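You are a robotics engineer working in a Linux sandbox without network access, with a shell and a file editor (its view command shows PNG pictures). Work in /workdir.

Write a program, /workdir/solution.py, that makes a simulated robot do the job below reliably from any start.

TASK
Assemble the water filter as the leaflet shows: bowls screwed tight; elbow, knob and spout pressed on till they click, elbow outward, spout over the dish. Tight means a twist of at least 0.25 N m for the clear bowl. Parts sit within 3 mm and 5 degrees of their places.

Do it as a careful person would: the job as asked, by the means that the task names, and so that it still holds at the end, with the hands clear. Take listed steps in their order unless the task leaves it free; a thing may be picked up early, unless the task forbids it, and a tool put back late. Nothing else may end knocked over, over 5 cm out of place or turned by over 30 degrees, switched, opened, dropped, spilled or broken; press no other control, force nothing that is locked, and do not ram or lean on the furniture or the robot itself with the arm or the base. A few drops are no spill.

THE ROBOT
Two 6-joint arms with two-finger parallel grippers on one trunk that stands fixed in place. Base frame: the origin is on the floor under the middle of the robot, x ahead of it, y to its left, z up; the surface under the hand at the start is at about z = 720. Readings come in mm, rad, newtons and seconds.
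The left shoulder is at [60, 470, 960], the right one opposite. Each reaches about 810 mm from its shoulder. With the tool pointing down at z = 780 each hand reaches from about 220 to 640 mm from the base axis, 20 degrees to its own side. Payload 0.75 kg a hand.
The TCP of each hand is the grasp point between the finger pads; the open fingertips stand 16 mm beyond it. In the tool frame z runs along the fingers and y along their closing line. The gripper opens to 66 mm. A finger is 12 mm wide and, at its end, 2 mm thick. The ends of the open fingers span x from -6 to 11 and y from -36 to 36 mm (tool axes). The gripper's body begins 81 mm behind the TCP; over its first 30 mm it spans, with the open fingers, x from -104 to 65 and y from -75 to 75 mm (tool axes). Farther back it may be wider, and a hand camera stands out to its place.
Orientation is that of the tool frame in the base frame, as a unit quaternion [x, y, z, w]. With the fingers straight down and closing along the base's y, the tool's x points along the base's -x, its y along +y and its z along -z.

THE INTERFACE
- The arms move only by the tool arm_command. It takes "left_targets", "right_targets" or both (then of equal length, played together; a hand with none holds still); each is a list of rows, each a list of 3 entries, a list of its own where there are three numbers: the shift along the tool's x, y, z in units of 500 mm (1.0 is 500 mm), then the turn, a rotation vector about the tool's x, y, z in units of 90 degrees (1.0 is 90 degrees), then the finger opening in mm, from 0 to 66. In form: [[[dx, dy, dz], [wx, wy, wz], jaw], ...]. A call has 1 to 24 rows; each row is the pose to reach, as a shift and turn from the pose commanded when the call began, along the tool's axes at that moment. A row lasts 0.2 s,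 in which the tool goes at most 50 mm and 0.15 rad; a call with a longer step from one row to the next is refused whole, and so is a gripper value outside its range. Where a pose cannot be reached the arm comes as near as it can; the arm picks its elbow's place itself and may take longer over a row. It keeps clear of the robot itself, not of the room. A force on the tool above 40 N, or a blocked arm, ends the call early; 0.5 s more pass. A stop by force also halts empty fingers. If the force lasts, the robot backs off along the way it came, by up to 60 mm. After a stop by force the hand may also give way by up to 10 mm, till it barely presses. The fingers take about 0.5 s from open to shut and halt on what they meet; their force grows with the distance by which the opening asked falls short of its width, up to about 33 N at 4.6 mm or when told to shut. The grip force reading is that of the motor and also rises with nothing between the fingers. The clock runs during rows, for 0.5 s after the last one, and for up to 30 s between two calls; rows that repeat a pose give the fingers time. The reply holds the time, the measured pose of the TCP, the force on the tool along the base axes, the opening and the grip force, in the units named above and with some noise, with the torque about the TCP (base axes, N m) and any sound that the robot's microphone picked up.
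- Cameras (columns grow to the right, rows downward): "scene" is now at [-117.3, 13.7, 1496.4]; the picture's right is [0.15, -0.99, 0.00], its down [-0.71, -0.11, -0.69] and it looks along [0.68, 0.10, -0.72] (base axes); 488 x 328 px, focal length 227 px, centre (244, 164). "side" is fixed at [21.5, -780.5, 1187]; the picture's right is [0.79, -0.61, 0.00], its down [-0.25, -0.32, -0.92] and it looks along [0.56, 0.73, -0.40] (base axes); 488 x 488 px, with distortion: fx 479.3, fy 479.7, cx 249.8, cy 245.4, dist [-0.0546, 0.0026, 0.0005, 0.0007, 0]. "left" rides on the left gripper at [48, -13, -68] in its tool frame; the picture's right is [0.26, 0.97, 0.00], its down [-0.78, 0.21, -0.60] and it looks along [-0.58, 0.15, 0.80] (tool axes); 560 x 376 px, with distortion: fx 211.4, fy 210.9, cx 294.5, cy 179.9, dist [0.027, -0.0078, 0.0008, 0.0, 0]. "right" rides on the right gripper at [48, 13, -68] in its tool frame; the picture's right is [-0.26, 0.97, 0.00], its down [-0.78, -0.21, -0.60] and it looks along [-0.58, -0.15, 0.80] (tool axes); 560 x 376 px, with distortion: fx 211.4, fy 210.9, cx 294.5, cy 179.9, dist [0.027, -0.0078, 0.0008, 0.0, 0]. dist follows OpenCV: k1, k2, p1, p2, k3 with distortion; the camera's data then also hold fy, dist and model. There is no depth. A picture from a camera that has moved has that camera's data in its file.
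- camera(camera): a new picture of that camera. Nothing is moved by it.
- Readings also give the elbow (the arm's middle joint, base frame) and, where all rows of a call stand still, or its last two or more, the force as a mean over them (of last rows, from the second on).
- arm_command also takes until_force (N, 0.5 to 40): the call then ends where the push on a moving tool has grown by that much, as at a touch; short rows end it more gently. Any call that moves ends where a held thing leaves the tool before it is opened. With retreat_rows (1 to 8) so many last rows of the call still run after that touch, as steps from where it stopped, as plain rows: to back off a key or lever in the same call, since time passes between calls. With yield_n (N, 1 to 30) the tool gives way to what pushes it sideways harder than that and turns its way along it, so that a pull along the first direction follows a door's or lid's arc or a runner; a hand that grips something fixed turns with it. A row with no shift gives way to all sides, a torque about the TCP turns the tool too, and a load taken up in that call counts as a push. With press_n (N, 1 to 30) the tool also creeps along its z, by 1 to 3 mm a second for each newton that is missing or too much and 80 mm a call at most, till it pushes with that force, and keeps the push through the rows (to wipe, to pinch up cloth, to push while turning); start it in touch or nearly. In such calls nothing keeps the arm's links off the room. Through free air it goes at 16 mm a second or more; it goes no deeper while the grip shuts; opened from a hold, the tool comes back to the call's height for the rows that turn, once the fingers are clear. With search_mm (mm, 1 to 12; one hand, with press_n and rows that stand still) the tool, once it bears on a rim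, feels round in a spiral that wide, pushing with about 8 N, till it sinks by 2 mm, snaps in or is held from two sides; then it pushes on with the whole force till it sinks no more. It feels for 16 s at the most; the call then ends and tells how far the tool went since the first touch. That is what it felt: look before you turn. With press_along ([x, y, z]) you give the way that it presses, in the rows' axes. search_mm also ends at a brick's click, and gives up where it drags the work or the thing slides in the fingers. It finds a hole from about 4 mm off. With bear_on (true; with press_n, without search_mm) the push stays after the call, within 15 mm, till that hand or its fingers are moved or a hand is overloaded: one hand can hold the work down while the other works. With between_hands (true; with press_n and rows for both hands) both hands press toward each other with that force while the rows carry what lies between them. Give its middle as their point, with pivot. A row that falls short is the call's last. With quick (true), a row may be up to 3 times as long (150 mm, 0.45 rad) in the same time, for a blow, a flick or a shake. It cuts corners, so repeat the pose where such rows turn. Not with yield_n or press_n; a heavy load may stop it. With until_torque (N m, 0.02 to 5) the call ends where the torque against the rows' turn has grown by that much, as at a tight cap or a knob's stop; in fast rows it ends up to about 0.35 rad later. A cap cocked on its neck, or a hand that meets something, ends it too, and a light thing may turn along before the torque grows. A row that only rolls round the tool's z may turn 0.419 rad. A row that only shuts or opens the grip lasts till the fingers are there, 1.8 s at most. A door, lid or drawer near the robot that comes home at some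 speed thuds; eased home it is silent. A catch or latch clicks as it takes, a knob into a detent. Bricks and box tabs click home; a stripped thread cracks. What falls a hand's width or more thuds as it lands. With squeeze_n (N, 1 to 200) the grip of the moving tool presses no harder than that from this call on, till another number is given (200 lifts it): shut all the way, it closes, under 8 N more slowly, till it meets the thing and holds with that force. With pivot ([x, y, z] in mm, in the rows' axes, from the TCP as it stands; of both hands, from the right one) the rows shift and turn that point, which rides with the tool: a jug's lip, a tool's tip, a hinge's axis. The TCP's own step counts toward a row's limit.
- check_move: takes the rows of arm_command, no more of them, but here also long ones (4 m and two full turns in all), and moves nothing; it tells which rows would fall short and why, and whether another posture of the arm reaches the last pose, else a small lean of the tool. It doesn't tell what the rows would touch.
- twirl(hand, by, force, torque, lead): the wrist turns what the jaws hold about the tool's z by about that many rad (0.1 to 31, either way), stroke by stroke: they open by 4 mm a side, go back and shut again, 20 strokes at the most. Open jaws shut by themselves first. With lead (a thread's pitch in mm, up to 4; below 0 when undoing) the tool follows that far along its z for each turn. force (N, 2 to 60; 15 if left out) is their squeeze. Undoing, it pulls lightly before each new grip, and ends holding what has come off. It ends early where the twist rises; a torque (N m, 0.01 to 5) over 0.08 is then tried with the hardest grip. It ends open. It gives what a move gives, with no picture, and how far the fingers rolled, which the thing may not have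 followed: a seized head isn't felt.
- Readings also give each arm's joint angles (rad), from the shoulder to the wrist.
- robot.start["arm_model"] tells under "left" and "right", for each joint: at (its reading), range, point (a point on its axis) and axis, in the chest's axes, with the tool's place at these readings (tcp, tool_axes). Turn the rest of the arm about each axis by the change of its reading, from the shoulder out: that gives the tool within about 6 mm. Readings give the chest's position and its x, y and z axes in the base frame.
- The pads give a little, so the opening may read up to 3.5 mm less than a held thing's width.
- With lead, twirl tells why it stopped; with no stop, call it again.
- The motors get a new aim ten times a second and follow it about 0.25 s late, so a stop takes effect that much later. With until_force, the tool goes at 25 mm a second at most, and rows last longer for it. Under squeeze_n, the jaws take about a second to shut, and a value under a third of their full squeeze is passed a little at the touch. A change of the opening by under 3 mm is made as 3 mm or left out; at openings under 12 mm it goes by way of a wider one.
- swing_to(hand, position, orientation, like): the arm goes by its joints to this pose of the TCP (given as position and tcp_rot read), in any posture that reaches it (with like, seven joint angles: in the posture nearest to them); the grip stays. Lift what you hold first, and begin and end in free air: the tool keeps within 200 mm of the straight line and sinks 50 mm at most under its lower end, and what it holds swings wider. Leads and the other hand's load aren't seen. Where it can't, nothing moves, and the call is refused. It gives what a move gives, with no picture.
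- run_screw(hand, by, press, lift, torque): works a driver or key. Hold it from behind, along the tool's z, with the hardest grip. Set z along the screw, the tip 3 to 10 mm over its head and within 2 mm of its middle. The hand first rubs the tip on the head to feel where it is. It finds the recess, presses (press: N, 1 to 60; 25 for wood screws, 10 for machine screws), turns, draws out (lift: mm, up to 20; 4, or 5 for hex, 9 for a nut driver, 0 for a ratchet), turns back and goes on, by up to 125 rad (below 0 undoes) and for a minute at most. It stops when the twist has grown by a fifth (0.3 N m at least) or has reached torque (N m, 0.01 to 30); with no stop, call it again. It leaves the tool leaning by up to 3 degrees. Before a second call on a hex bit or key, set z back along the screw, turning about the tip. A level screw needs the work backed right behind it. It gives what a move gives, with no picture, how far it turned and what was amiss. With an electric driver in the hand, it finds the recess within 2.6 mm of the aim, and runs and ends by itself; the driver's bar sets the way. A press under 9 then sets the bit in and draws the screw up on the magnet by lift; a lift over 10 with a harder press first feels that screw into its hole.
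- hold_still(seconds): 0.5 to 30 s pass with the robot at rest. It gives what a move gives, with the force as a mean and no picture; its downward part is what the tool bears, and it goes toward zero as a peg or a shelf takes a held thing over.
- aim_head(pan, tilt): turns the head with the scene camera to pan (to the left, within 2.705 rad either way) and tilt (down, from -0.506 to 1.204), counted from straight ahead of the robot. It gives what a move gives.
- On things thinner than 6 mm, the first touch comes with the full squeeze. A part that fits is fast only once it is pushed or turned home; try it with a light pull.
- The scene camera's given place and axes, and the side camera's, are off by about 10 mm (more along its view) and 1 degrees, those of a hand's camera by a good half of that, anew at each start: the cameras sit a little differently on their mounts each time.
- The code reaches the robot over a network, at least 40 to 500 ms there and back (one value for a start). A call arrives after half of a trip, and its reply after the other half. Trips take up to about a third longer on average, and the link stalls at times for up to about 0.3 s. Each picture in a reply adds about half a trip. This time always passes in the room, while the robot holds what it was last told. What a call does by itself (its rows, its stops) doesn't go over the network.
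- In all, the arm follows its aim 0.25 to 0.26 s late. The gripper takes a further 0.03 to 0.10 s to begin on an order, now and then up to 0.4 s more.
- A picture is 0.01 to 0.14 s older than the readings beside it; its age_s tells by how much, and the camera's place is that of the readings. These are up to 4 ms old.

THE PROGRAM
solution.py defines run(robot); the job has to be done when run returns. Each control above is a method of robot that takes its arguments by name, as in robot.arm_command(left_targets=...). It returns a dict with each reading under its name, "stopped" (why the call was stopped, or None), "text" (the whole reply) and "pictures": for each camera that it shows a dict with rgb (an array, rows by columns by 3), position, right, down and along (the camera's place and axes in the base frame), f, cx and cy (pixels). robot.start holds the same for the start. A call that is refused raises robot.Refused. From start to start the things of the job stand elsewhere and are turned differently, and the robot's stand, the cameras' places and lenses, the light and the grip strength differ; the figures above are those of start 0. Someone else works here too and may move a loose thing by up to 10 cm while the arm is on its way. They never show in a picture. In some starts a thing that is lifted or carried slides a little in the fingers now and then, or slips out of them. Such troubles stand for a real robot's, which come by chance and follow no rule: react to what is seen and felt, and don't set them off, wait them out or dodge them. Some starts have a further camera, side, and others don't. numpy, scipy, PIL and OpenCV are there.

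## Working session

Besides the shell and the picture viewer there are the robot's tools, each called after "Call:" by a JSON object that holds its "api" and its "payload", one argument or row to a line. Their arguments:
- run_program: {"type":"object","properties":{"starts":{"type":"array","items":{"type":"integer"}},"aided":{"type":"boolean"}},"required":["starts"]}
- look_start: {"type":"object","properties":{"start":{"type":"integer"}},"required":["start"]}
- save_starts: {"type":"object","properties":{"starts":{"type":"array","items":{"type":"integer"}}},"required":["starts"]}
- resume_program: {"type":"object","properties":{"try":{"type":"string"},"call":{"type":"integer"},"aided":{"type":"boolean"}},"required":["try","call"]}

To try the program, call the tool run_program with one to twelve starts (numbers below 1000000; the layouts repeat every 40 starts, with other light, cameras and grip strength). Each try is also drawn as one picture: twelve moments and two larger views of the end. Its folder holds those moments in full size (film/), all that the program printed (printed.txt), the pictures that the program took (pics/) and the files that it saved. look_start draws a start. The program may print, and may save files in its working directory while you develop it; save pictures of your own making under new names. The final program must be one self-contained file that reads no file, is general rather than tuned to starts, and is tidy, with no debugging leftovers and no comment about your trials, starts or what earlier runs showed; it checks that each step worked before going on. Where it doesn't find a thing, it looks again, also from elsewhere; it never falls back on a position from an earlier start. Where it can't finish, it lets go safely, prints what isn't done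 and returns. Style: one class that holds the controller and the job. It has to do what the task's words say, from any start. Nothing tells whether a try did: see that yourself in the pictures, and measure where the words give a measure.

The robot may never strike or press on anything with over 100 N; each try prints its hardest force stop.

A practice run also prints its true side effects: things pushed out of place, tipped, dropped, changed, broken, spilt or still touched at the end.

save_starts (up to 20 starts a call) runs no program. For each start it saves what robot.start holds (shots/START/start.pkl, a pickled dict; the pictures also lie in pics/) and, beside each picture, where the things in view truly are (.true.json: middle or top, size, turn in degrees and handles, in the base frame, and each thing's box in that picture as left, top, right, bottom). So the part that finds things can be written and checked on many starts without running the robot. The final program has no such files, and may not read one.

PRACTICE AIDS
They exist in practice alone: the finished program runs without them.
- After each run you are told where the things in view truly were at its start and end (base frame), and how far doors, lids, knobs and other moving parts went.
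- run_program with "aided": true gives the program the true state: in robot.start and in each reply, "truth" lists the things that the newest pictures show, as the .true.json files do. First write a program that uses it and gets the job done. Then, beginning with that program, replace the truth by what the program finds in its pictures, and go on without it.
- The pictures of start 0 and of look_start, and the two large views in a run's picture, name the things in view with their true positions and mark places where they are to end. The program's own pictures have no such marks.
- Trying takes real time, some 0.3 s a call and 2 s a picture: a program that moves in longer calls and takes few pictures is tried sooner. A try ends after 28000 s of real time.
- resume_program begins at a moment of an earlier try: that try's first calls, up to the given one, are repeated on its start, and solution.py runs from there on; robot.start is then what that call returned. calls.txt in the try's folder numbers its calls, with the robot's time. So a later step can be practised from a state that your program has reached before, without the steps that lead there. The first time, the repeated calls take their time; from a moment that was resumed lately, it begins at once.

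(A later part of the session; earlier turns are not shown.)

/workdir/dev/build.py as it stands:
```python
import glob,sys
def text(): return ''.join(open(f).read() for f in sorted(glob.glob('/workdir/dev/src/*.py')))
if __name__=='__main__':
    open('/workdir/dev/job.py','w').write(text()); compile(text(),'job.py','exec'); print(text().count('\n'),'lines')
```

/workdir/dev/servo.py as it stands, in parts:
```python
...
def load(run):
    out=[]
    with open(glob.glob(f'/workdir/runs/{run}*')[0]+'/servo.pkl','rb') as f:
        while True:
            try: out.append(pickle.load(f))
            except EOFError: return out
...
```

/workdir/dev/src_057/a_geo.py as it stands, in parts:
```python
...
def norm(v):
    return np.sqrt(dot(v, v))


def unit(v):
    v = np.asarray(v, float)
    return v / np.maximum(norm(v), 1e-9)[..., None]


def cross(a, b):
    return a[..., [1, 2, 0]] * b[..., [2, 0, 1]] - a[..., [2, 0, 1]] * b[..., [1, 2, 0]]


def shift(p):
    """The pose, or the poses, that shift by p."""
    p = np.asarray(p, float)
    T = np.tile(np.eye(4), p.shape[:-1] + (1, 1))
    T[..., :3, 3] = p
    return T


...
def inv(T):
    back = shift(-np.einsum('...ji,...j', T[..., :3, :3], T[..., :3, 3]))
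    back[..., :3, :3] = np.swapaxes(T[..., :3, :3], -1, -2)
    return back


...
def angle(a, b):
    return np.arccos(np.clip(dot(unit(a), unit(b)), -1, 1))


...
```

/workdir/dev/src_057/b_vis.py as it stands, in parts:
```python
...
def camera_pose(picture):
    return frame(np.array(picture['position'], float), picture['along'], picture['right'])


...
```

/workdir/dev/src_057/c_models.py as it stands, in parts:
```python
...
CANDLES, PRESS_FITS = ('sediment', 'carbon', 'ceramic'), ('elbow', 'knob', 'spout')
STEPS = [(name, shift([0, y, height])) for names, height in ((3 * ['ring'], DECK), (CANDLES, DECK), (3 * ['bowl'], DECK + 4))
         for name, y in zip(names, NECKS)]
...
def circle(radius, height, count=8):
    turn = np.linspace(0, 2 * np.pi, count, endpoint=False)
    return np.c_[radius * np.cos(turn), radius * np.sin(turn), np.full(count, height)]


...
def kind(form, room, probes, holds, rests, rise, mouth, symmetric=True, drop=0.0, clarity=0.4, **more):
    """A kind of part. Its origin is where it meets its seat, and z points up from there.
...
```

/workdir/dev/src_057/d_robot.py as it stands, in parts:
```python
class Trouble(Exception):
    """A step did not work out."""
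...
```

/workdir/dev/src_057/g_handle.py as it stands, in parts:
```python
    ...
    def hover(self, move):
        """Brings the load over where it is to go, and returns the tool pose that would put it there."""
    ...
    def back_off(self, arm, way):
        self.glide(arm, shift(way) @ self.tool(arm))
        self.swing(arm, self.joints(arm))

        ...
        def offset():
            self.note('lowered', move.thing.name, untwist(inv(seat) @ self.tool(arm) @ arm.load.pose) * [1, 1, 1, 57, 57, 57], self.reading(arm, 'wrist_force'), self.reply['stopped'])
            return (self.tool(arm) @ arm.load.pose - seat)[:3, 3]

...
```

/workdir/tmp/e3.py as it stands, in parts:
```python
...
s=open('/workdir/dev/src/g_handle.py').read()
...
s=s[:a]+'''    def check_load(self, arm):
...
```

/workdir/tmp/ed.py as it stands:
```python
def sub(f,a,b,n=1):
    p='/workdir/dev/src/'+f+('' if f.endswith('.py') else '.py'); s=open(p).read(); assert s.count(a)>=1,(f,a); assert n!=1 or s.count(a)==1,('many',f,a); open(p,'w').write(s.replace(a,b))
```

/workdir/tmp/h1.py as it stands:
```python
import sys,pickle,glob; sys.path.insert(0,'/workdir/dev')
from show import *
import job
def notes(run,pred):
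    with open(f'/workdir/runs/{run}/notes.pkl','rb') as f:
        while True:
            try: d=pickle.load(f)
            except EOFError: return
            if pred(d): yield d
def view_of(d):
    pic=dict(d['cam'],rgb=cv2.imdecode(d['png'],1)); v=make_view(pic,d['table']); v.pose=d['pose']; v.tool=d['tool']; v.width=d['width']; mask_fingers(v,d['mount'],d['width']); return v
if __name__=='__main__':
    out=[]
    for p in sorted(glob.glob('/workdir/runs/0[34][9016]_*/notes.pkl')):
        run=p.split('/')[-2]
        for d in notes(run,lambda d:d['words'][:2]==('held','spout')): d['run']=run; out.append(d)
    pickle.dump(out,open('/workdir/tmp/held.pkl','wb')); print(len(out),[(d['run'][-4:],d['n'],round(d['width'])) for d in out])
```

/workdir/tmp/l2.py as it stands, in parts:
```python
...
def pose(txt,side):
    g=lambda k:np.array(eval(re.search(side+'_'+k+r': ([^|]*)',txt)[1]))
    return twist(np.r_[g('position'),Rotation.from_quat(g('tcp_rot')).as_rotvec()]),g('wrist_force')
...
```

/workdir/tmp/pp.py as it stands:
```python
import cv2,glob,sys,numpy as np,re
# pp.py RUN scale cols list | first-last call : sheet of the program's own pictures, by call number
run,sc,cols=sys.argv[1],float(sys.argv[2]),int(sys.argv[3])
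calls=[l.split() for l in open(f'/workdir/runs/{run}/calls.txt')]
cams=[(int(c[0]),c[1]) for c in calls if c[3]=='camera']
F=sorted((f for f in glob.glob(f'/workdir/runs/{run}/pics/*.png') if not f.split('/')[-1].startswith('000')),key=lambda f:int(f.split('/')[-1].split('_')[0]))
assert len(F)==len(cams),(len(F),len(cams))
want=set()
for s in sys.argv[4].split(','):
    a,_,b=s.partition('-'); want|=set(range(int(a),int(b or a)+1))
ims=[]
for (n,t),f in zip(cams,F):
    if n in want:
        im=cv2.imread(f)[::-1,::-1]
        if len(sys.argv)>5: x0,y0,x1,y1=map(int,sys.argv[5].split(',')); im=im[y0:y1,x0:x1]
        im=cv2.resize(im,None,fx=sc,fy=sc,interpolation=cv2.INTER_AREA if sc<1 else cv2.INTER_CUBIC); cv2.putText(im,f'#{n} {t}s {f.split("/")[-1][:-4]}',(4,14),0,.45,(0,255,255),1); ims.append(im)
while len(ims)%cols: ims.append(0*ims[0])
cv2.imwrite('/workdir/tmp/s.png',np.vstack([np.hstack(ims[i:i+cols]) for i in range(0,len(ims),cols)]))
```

```bash
cd /workdir && for d in runs/05[56]_*; do grep -E "lowered dish|inspect dish" $d/log.txt | awk '!s[$1$2]++' | tail -n +2 | sed -E 's/^#[0-9]+ (.)[a-z]+ dish ([^[]*)\[([^ ]+ [^ ]+ [^ ]+).*/\1(\3)/' | tr '\n' ' '; echo -n " | "; done; echo; for d in runs/05[456]_*; do echo -n "${d#runs/05}: "; grep -E "lowered spout|felt|swing|trouble|turn |move spout" $d/log.txt | awk '!s[$1$2]++' | sed -n '/move spout/,$p' | awk '/ turn /{exit} {print}' | sed -E 's/^#[0-9]+ lowered spout \[([^ ]+) ([^ ]+) ([^ ]+).*/l(\1 \2 \3)/; s/^#[0-9]+ felt ([^ ]+).*/F\1/; s/^#[0-9]+ swing ([^ ]+) [^ ]+ ([^ ]+).*/S\1:\2/; s/^#[0-9]+ move.*(True|False)/M/; s/^#[0-9]+ trouble.*/T/' | tr '\n' ' ' | sed -E 's/(F[-0-9.]+) l\([^)]*\)/\1/g; s/(\.[0-9])[0-9]/\1/g' | cut -c1-230; echo; done | grep .
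```

```text
l(1.80 0.85 5.0) l(1.14 1.23 -0.05) i(0.19 0.16 0.74)  | l(1.32 0.51 0.24) i(0.00 0.62 0.79)  | l(0.96 -0.56 0.58) i(-0.40 -0.28 0.36)  | l(-0.03 -0.07 -0.44) i(0.01 -0.01 0.88)  | l(-0.10 0.31 0.15) i(-0.01 -0.38 0.80)  | l(0.30 0.59 0.21) i(-0.04 -0.33 -0.29)  | l(-0.40 -1.02 5.1) l(-0.34 -0.60 0.91) i(1.04 0.69 -0.31)  | l(0.39 0.03 -0.08) i(-0.71 0.32 0.76)  | l(0.41 0.71 0.63) i(-0.10 0.59 0.71)  | l(0.94 0.90 -0.39) i(-0.03 -0.27 0.27)  | l(1.09 -0.07 -0.09) i(0.18 0.19 0.58)  | l(2.37 -2.23 5.7) l(1.39 -1.38 0.42) i(0.33 -0.40 0.24)  | l(2.34 -0.57 5.2) l(3.8 -0.34 0.53) i(-0.31 -0.44 -0.06)  | l(3.1 -1.60 7.3) l(-0.13 0.90 0.77) i(0.16 -0.04 1.00)  | l(0.58 0.57 0.13) i(-0.08 -0.38 0.41)  | l(0.31 0.48 0.43) i(0.20 0.31 0.09)  | l(1.03 0.85 6.0) l(0.35 0.81 0.50) i(0.28 -0.00 1.15)  | l(0.68 1.14 -0.22) i(0.27 0.01 -0.17)  | l(-0.23 0.01 0.67) i(-0.59 0.25 0.64)  | l(-0.19 0.65 5.1) l(0.10 1.18 -0.14) i(0.01 -0.31 0.57)  | 
4_start140: M M S1.1:3.3 F-0.4 l(-1.8 -1.0 8.5) l(-0.1 -0.0 -0.6) S1.0:1.8 l(-0.1 -0.6 -0.6) 
4_start143: M M S0.9:-1.5 F6.3 l(-2.9 -0.0 0.9) S0.7:0.6 l(-2.9 0.0 0.9) 
4_start152: M S0.9:-6.7 F-1.2 l(0.3 0.0 0.2) S1.0:-1.2 l(0.2 0.4 0.1) 
4_start182: M T M S1.4:-0.1 F-1.9 l(-2.4 1.2 12.8) l(-1.6 -1.7 0.7) S1.3:-0.0 l(-1.6 -1.7 0.7) 
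4_start203: M M S1.2:-1.6 F0.3 l(1.2 0.0 12.2) l(0.8 -0.8 -0.1) S1.3:-2.6 l(0.8 0.0 -0.1) 
4_start218: M M T M S1.2:2.4 F-1.0 l(0.0 -0.1 14.0) l(-2.2 -0.6 -0.0) S1.2:1.0 l(-2.3 -0.9 -0.0) 
4_start230: M M S1.3:0.5 F5.8 l(-0.3 -2.1 13.8) l(-1.5 2.0 -0.3) S1.3:3.3 l(-1.5 2.8 -0.2) 
4_start233: M T M S1.3:-9.2 F-1.8 l(0.0 -1.1 6.7) l(0.5 -3.7 -1.1) S1.4:2.2 l(0.5 -4.5 -0.9) 
4_start261: M S1.4:0.6 F0.6 l(1.8 -2.0 12.2) l(0.1 -1.5 7.1) S1.3:-2.6 l(-1.0 3.5 -0.2) 
4_start265: M S0.7:0.7 F4.2 l(-0.5 -1.4 14.1) l(-0.0 2.2 -0.2) S0.9:5.5 l(-0.4 3.6 -0.0) 
5_start280: M M S1.0:-5.9 F5.8 l(0.0 0.0 13.1) l(0.6 0.1 5.3) S0.9:2.4 l(-0.0 1.6 -0.1) 
5_start281: M M S1.2:-4.0 F1.2 l(-2.1 -1.6 14.3) l(0.8 1.5 0.2) S1.1:-8.2 l(0.8 4.2 0.3) 
5_start282: M M S1.2:-0.9 F0.5 l(-1.9 1.2 0.2) S1.2:0.6 l(-1.9 1.0 0.2) 
5_start283: M M S1.2:0.3 F1.1 l(-1.1 -0.3 14.1) l(-0.2 3.1 0.1) S1.3:-0.5 l(-0.2 3.3 0.1) 
5_start284: M S0.9:1.4 F-5.9 l(-0.5 -0.7 13.8) l(3.3 -4.3 7.5) S1.0:2.2 l(2.4 1.3 -0.6) 
5_start285: M S1.2:-0.1 F-0.1 l(-2.6 -0.7 13.8) l(-0.8 -4.1 3.6) S1.1:-3.9 l(-0.8 -2.9 3.6) 
5_start286: M S1.3:1.7 F-0.4 l(0.8 0.2 12.2) l(1.1 1.1 -0.0) S1.5:0.1 l(1.1 1.0 -0.0) 
5_start287: M M S1.1:0.2 F0.5 l(-1.5 0.9 13.6) l(-0.6 1.9 2.2) S1.1:-5.5 l(-0.6 4.0 2.5) 
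5_start288: M M S1.2:-0.7 F6.9 l(-1.0 0.5 12.3) l(-1.7 1.2 1.2) S1.2:0.8 l(-1.7 1.4 1.3) 
5_start289: M S0.8:-0.0 F4.4 l(0.3 -0.3 13.1) l(1.1 1.0 -0.2) S0.7:0.3 l(1.0 1.1 -0.2) 
6_start190: M M S0.9:-1.4 F7.4 l(-0.2 -1.7 12.6) l(-1.0 0.4 5.6) S1.1:2.3 l(-0.3 1.8 -1.2) 
6_start191: M M S1.4:-0.2 F-0.1 l(-1.4 -0.5 5.8) l(2.7 -3.2 -1.1) S1.3:-2.1 l(2.7 -2.5 -1.1) 
6_start195: M M S0.9:-1.7 F0.2 l(-1.8 0.5 -0.6) S1.1:-0.3 l(-1.8 0.6 -0.6) 
6_start226: M M S1.2:3.6 F-1.3 l(-0.6 0.0 13.9) l(0.4 -2.6 -0.1) S1.1:-4.0 l(0.4 -1.1 -0.3) 
6_start280: M M S0.7:-7.0 F7.8 l(-1.5 -2.5 13.7) l(0.5 -3.0 8.5) S1.2:3.2 l(1.9 2.9 -0.2) 
6_start281: M M S1.1:1.2 F0.8 l(-3.3 -1.7 14.0) l(1.0 0.9 0.4) S1.0:-3.0 l(1.1 1.9 0.5) 
6_start284: M S0.8:-0.5 F-7.8 l(0.2 -0.3 13.5) l(1.7 1.5 0.1) S1.0:2.1 l(1.5 2.5 -0.0) 
6_start285: M T M M S0.6:-2.4 F1.0 l(2.1 0.3 13.8) l(-1.5 -2.0 -0.6) S0.5:-6.0 l(-1.5 -2.0 -0.6) S0.6:-0.7 T M T M T M M M M S1.4:0.0 F-0.2 l(-0.8 0.6 13.6) l(-0.9 -1.7 1.7) S1.4:-1.5 l(-0.9 -1.2 1.7) 
6_start288: M M S1.2:-2.8 F7.4 l(-1.2 -0.8 12.6) l(-1.9 0.6 0.2) S1.3:0.8 l(-1.9 0.8 0.3) 
6_start289: M S0.8:0.8 F5.3 l(0.1 0.0 13.6) l(1.5 0.1 6.9) S1.2:2.4 l(1.9 3.6 1.8) 
```

```bash
cd /workdir && sed -n '/^def fit_arc/,/^def finger_lines/p' dev/src/b_vis.py | head -16; cat > tmp/n4.py <<'EOF'
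import sys; sys.path.insert(0,'/workdir/tmp')
from h1 import *
for p in sorted(glob.glob('/workdir/runs/05[56]_*/notes.pkl')):
    run=p.split('/')[-2]; out=[]
    for d in notes(run,lambda d:d['words'][0]=='swing'):
        seat=d['base']@STEPS[-1][1]; y=unit((d['hinge'] is not None and (d['guess']@d['hinge'])[:3,2])*[1,1,0]); x=cross(y,Z)
        e=(d['fit']-seat)[:3,3]; g=(d['guess']-seat)[:3,3]
        out.append(f"({e@x:.0f} {e@y:.0f} {e[2]:.0f}|{g[2]:.0f})")
    L=[l for l in open(f'/workdir/runs/{run}/log.txt') if ' felt ' in l][-1].split()
    print(run[2:3]+run[-4:],' '.join(out),'F',L[2],'sz',L[5].strip(']'))
EOF
python3 tmp/n4.py
```

```text
def fit_arc(views, kind, starts, doubts, others=()):
    """Fits the spout, whose mirroring tube offers many false edges, from the likeliest of a table of starts, one to a row."""
    def support(poses):
        return np.mean([tube_support(view, carry(poses, kind.spine), kind.radius) for view in views], 0)

    doubts, results = np.broadcast_to(doubts, starts.shape[:2]), []
    likely = support(starts) - doubts
    for row in np.argsort(-likely.max(1))[:15]:
        best = row, likely[row].argmax()
        result = fit(views, kind.form, starts[best], belief((1, 1, 4), (1.5, 1.5, 10)), (4, 3, 2), others)
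        on_arc = np.concatenate([edges.points[:, 2] > 131 for edges in result.edges])
        found = np.concatenate([edges.weight for edges in result.edges]) * result.hit
        result.merit = found[on_arc].sum() / (on_arc.sum() + 10) + support(result.pose) - doubts[best]
        results.append(result)
    return max(results, key=lambda result: result.merit)

5t280 (-1 0 30|25) (-1 0 2|-0) F 5.88 sz -0.96
5t281 (-1 -0 31|27) (4 -1 5|0) F 1.21 sz -0.19
5t282 (-0 -2 23|25) (0 2 -2|0) F 0.57 sz -0.29
5t283 (-1 0 27|27) (3 0 -1|-1) F 1.19 sz -0.28
5t284 (-3 1 20|25) (0 2 2|-0) F -5.94 sz -0.90
5t285 (0 0 29|27) (-3 1 6|4) F -0.10 sz -0.35
5t286 (0 0 25|27) (1 -1 -1|-0) F -0.48 sz -0.39
5t287 (1 -1 24|26) (4 1 -2|2) F 0.54 sz -0.29
5t288 (1 1 29|25) (-1 -2 -6|1) F 6.95 sz -0.95
5t289 (-2 2 27|25) (-1 1 -0|1) F 4.46 sz -0.96
6t190 (-1 -1 23|27) (-2 -0 -3|-1) F 7.46 sz -0.99
6t191 (-2 0 31|27) (-3 -3 3|-1) F -0.11 sz -0.28
6t195 (3 2 25|26) (0 2 -0|-1) F 0.21 sz -0.19
6t226 (-1 1 25|26) (-1 -0 2|-0) F -1.35 sz -0.40
6t280 (-0 1 33|24) (-2 2 1|-0) F 7.87 sz -0.96
6t281 (-1 -2 21|26) (1 -1 -0|0) F 0.82 sz -0.29
6t284 (-1 1 20|25) (-2 2 3|0) F -7.80 sz -0.92
6t285 (2 -1 21|26) (4 -2 2|1) (-0 1 25|27) (-0 -0 27|26) (-1 1 7|2) F -0.27 sz -0.23
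6t288 (1 3 28|23) (-0 -2 -4|-0) F 7.45 sz -0.96
6t289 (-0 -0 22|25) (-3 3 1|2) F 5.36 sz -0.96
```

```bash
cd /workdir && cat > tmp/e9.py <<'EOF'
from ed import sub
sub('g_handle',"""        if error < 11:
            way = 16 * sight[2] * sight + Z
            load.pose, error = inv(tool) @ shift(error * way / way[2]) @ tool @ load.pose, 0
        self.back_off(arm, (9 + error) * Z)
""","""        self.back_off(arm, (9 if error < 11 else 25) * Z)
        if error >= 11:
            raise Trouble('the spout has missed its peg')
        way = 16 * sight[2] * sight + Z
        load.pose = inv(tool) @ shift(error * way / way[2]) @ tool @ load.pose
""")
sub('g_handle','''        """Lowers the load into its seat or onto its peg, feeling round for it if it stops on the rim."""
''','''        """Lowers the load into its seat or onto its peg, feeling round for it if it stops on the rim.

        That may twist a small part in the fingers, so it is then taken anew, and the spout is after any miss.
        """
''')
sub('g_handle',"""        entered, axis = kind.drop + max(kind.mouth / 2, 4), arm.load.pose[:3, 2]
""","""        entered, axes = kind.drop + max(kind.mouth / 2, 4) - 2 * (move.thing.name == 'grid'), []
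""")
sub('g_handle',"""        for _ in range(3):
            goal = self.hover(move)
            seat = goal @ arm.load.pose
            if move.thing.name == 'knob' and angle(arm.load.pose[:3, 2], axis) > 0.12:
                raise Trouble('the knob has swung in the fingers')
""","""        for _ in range(1 if spout else 3):
            goal = self.hover(move)
            seat = goal @ arm.load.pose
            axes.append(arm.load.pose[:3, 2])
            if move.thing.name in PRESS_FITS and angle(axes[0], axes[-1]) > 0.12:
                raise Trouble(f'the {move.thing.name} has swung in the fingers')
""")
sub('g_handle',"norm(offset()[:2]) < 10:","norm(offset()[:2]) < (7 if spout else 10):")
sub('g_handle',"for again in [True] if thing.name == 'spout' else [False, True]:","for again in [True] if thing.name in ('dish', 'grid', 'spout') else [False, True]:")
sub('g_handle','''"""Sees how a thing lies at its seat, from several sides unless the first look is good.''','''"""Sees how a thing lies at its seat, from several sides unless a first look from above can tell and is good.''')
EOF
cd tmp && python3 e9.py && cd .. && python3 dev/build.py; awk '$2>880 && $2<1260 && $4=="camera" {printf "%s:%d ", $1,$2}' runs/057_start302/calls.txt
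```

```text
2100 lines
424:883 431:902 449:932 452:943 454:945 459:953 462:964 484:1013 486:1018 489:1027 491:1032 493:1035 495:1038 497:1041 499:1044 501:1047 503:1050 505:1054 507:1057 511:1065 513:1068 515:1071 517:1074 519:1077 521:1080 523:1084 525:1087 527:1090 531:1096 533:1101 536:1108 538:1113 541:1126 543:1128 548:1136 555:1154 557:1159 559:1165 561:1170 563:1175 565:1181 567:1186 569:1192 571:1195 577:1204 580:1212 590:1232 598:1257 
```

View /workdir/runs/057_start302/film.png

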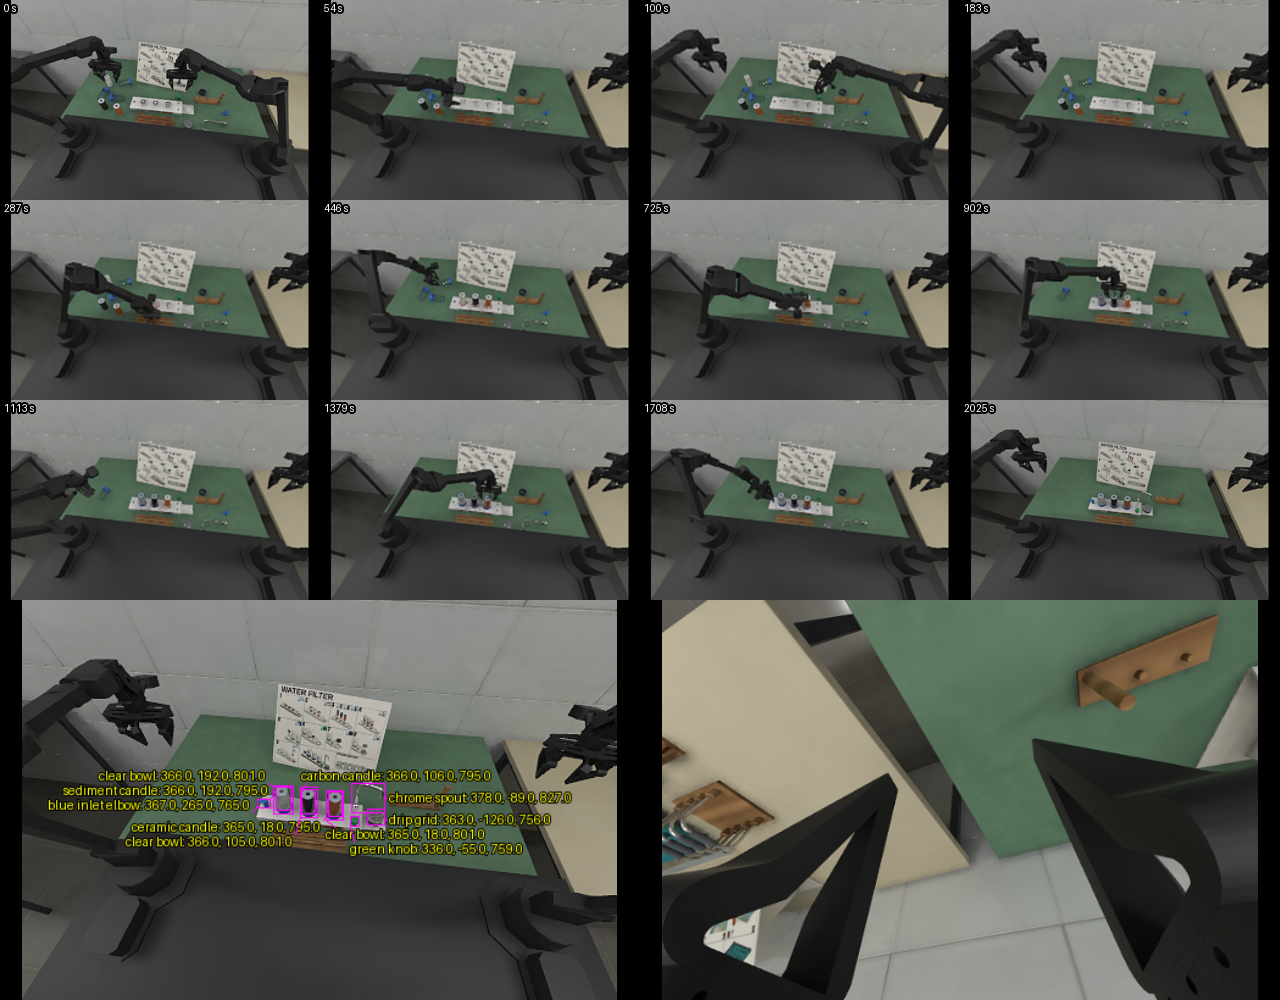

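```bash
cd /workdir && awk '$1>=449 && $1<=489 {printf "%s:%s:%s ", $1,$2,substr($4,1,3)}' runs/057_start302/calls.txt; python3 tmp/pp.py 057_start302 0.62 3 452-489
```

```text
449:932.2:cam 450:938.6:arm 451:942.6:arm 452:943.1:cam 453:945.4:arm 454:945.8:cam 455:948.3:arm 456:949.5:arm 457:951.4:arm 458:953.4:arm 459:953.9:cam 460:960.5:arm 461:963.9:arm 462:964.4:cam 463:965.9:arm 464:969.5:arm 465:970.8:arm 466:972.0:arm 467:973.2:arm 468:974.4:arm 469:975.6:arm 470:977.8:arm 471:984.1:arm 472:988.1:arm 473:990.4:arm 474:991.6:arm 475:993.9:arm 476:995.3:arm 477:997.5:arm 478:998.8:swi 479:1000.0:arm 480:1002.0:arm 481:1003.2:swi 482:1009.1:arm 483:1012.9:arm 484:1013.4:cam 485:1018.1:arm 486:1018.6:cam 487:1024.6:arm 488:1026.6:arm 489:1027.0:cam 
```

View /workdir/tmp/s.png

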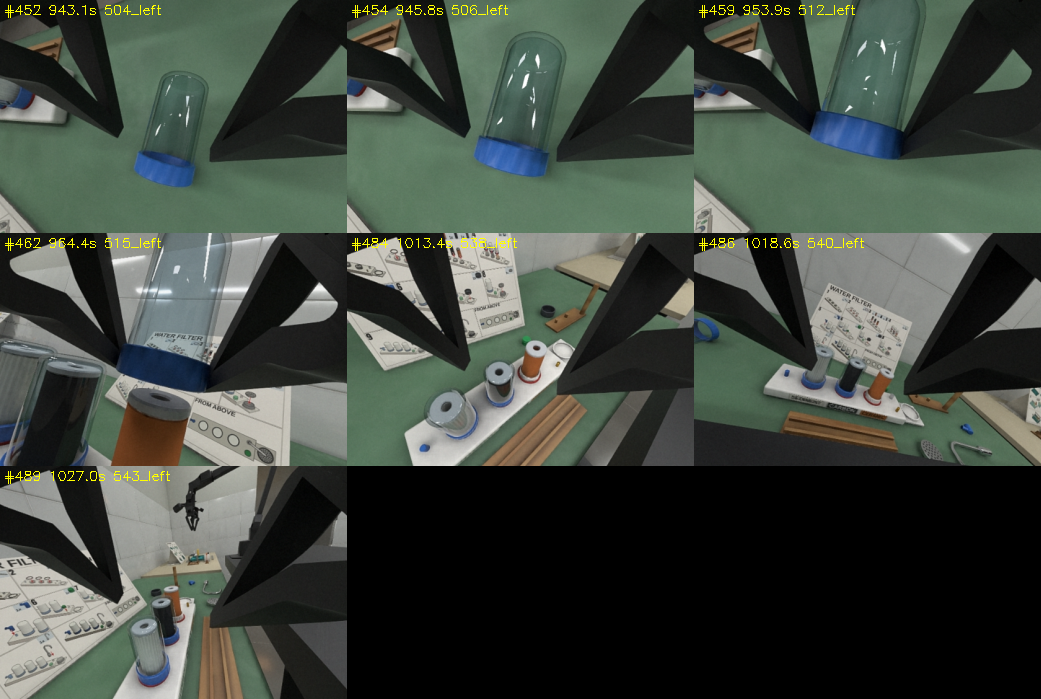

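```bash
cd /workdir && cat > tmp/e10.py <<'EOF'
from ed import sub
sub('f_plan',"""        take[..., kind.penalties == 0] += 20""","""        put[..., kind.widths > 57] += 3  # Held by its collar, a bowl brings the hand close to the table.
        take[..., kind.penalties == 0] += 20""")
EOF
cd tmp && python3 e10.py && cd .. && python3 dev/build.py && cat > tmp/n5.py <<'EOF'
import sys,json; sys.path.insert(0,'/workdir/tmp')
from h1 import *
ims=[]
for run,start in (('057_start300',(563,-115,730)),('057_start305',(292,-478,730)),('057_start309',(292,-215,730))):
    F=sorted(glob.glob(f'/workdir/runs/{run}/pics/*_right.json'),key=lambda f:int(f.split('/')[-1].split('_')[0])); k=0
    for f in F:
        c=json.load(open(f)); p=np.array(c['position']); d=np.array(start)-p
        if norm(d)<175 and k<2 and d@np.array(c['along'])>0.85*norm(d):
            im=cv2.imread(f[:-4]+'png'); u=int(c['cx']+c['f']*(d@c['right'])/(d@c['along'])),int(c['cy']+c['f']*(d@c['down'])/(d@c['along']))
            cv2.circle(im,u,4,(0,0,255),1); im=cv2.resize(im[::-1,::-1],None,fx=.7,fy=.7,interpolation=3); cv2.putText(im,run[-3:]+' '+f.split('/')[-1],(4,14),0,.45,(0,255,255),1); ims.append(im); k+=1
    while k<2: ims.append(np.zeros((263,392,3),np.uint8)); k+=1
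cv2.imwrite('/workdir/tmp/s.png',np.vstack([np.hstack(ims[0::2]),np.hstack(ims[1::2])]))
EOF
python3 tmp/n5.py
```

```text
2101 lines
```

View /workdir/tmp/s.png

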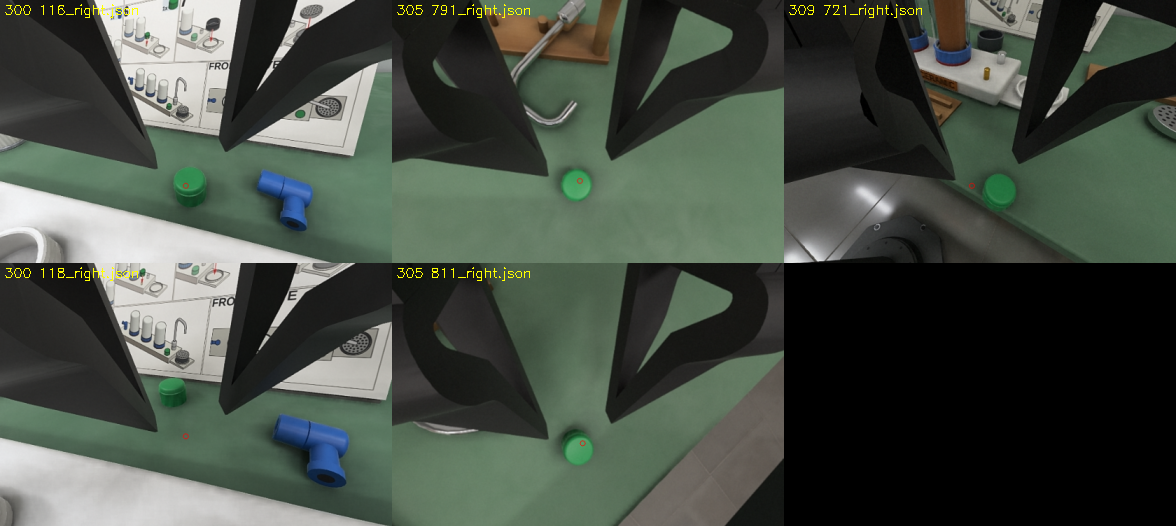

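```bash
cd /workdir && ls && wc -l dev/src/*.py solution.py
```

```text
dev
pics
runs
shots
solution.py
start0
tmp
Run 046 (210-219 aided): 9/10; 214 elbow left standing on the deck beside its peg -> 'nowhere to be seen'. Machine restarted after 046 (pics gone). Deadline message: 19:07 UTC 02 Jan
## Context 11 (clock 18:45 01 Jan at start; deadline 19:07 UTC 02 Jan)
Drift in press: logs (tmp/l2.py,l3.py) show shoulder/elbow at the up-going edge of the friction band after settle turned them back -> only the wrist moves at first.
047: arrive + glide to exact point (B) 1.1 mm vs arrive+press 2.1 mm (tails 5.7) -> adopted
   162 dev/src/a_geo.py
   345 dev/src/b_vis.py
   264 dev/src/c_models.py
   334 dev/src/d_robot.py
   101 dev/src/e_find.py
   334 dev/src/f_plan.py
   561 dev/src/g_handle.py
  2064 solution.py
  4165 total
```

```bash
cd /workdir && ls dev/src && wc dev/src/*.py solution.py && df -h /workdir | tail -1 && du -sh runs
```

```text
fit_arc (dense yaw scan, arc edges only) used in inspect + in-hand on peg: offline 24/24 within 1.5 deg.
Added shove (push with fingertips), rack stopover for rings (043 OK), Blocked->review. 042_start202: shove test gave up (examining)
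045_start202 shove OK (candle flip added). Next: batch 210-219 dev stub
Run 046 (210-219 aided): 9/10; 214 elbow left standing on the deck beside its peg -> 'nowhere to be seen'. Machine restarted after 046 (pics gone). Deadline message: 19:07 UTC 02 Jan
a_geo.py
b_vis.py
c_models.py
d_robot.py
e_find.py
f_plan.py
g_handle.py
   162    920   6078 dev/src/a_geo.py
   345   2560  19051 dev/src/b_vis.py
   264   2463  16440 dev/src/c_models.py
   334   2039  17710 dev/src/d_robot.py
   101    757   6179 dev/src/e_find.py
   334   2779  22143 dev/src/f_plan.py
   561   3687  31688 dev/src/g_handle.py
  2064  14815 115324 solution.py
  4165  30020 234613 total
/dev/vda        252G  5.0G   77G   7% /
3.2G	runs
```

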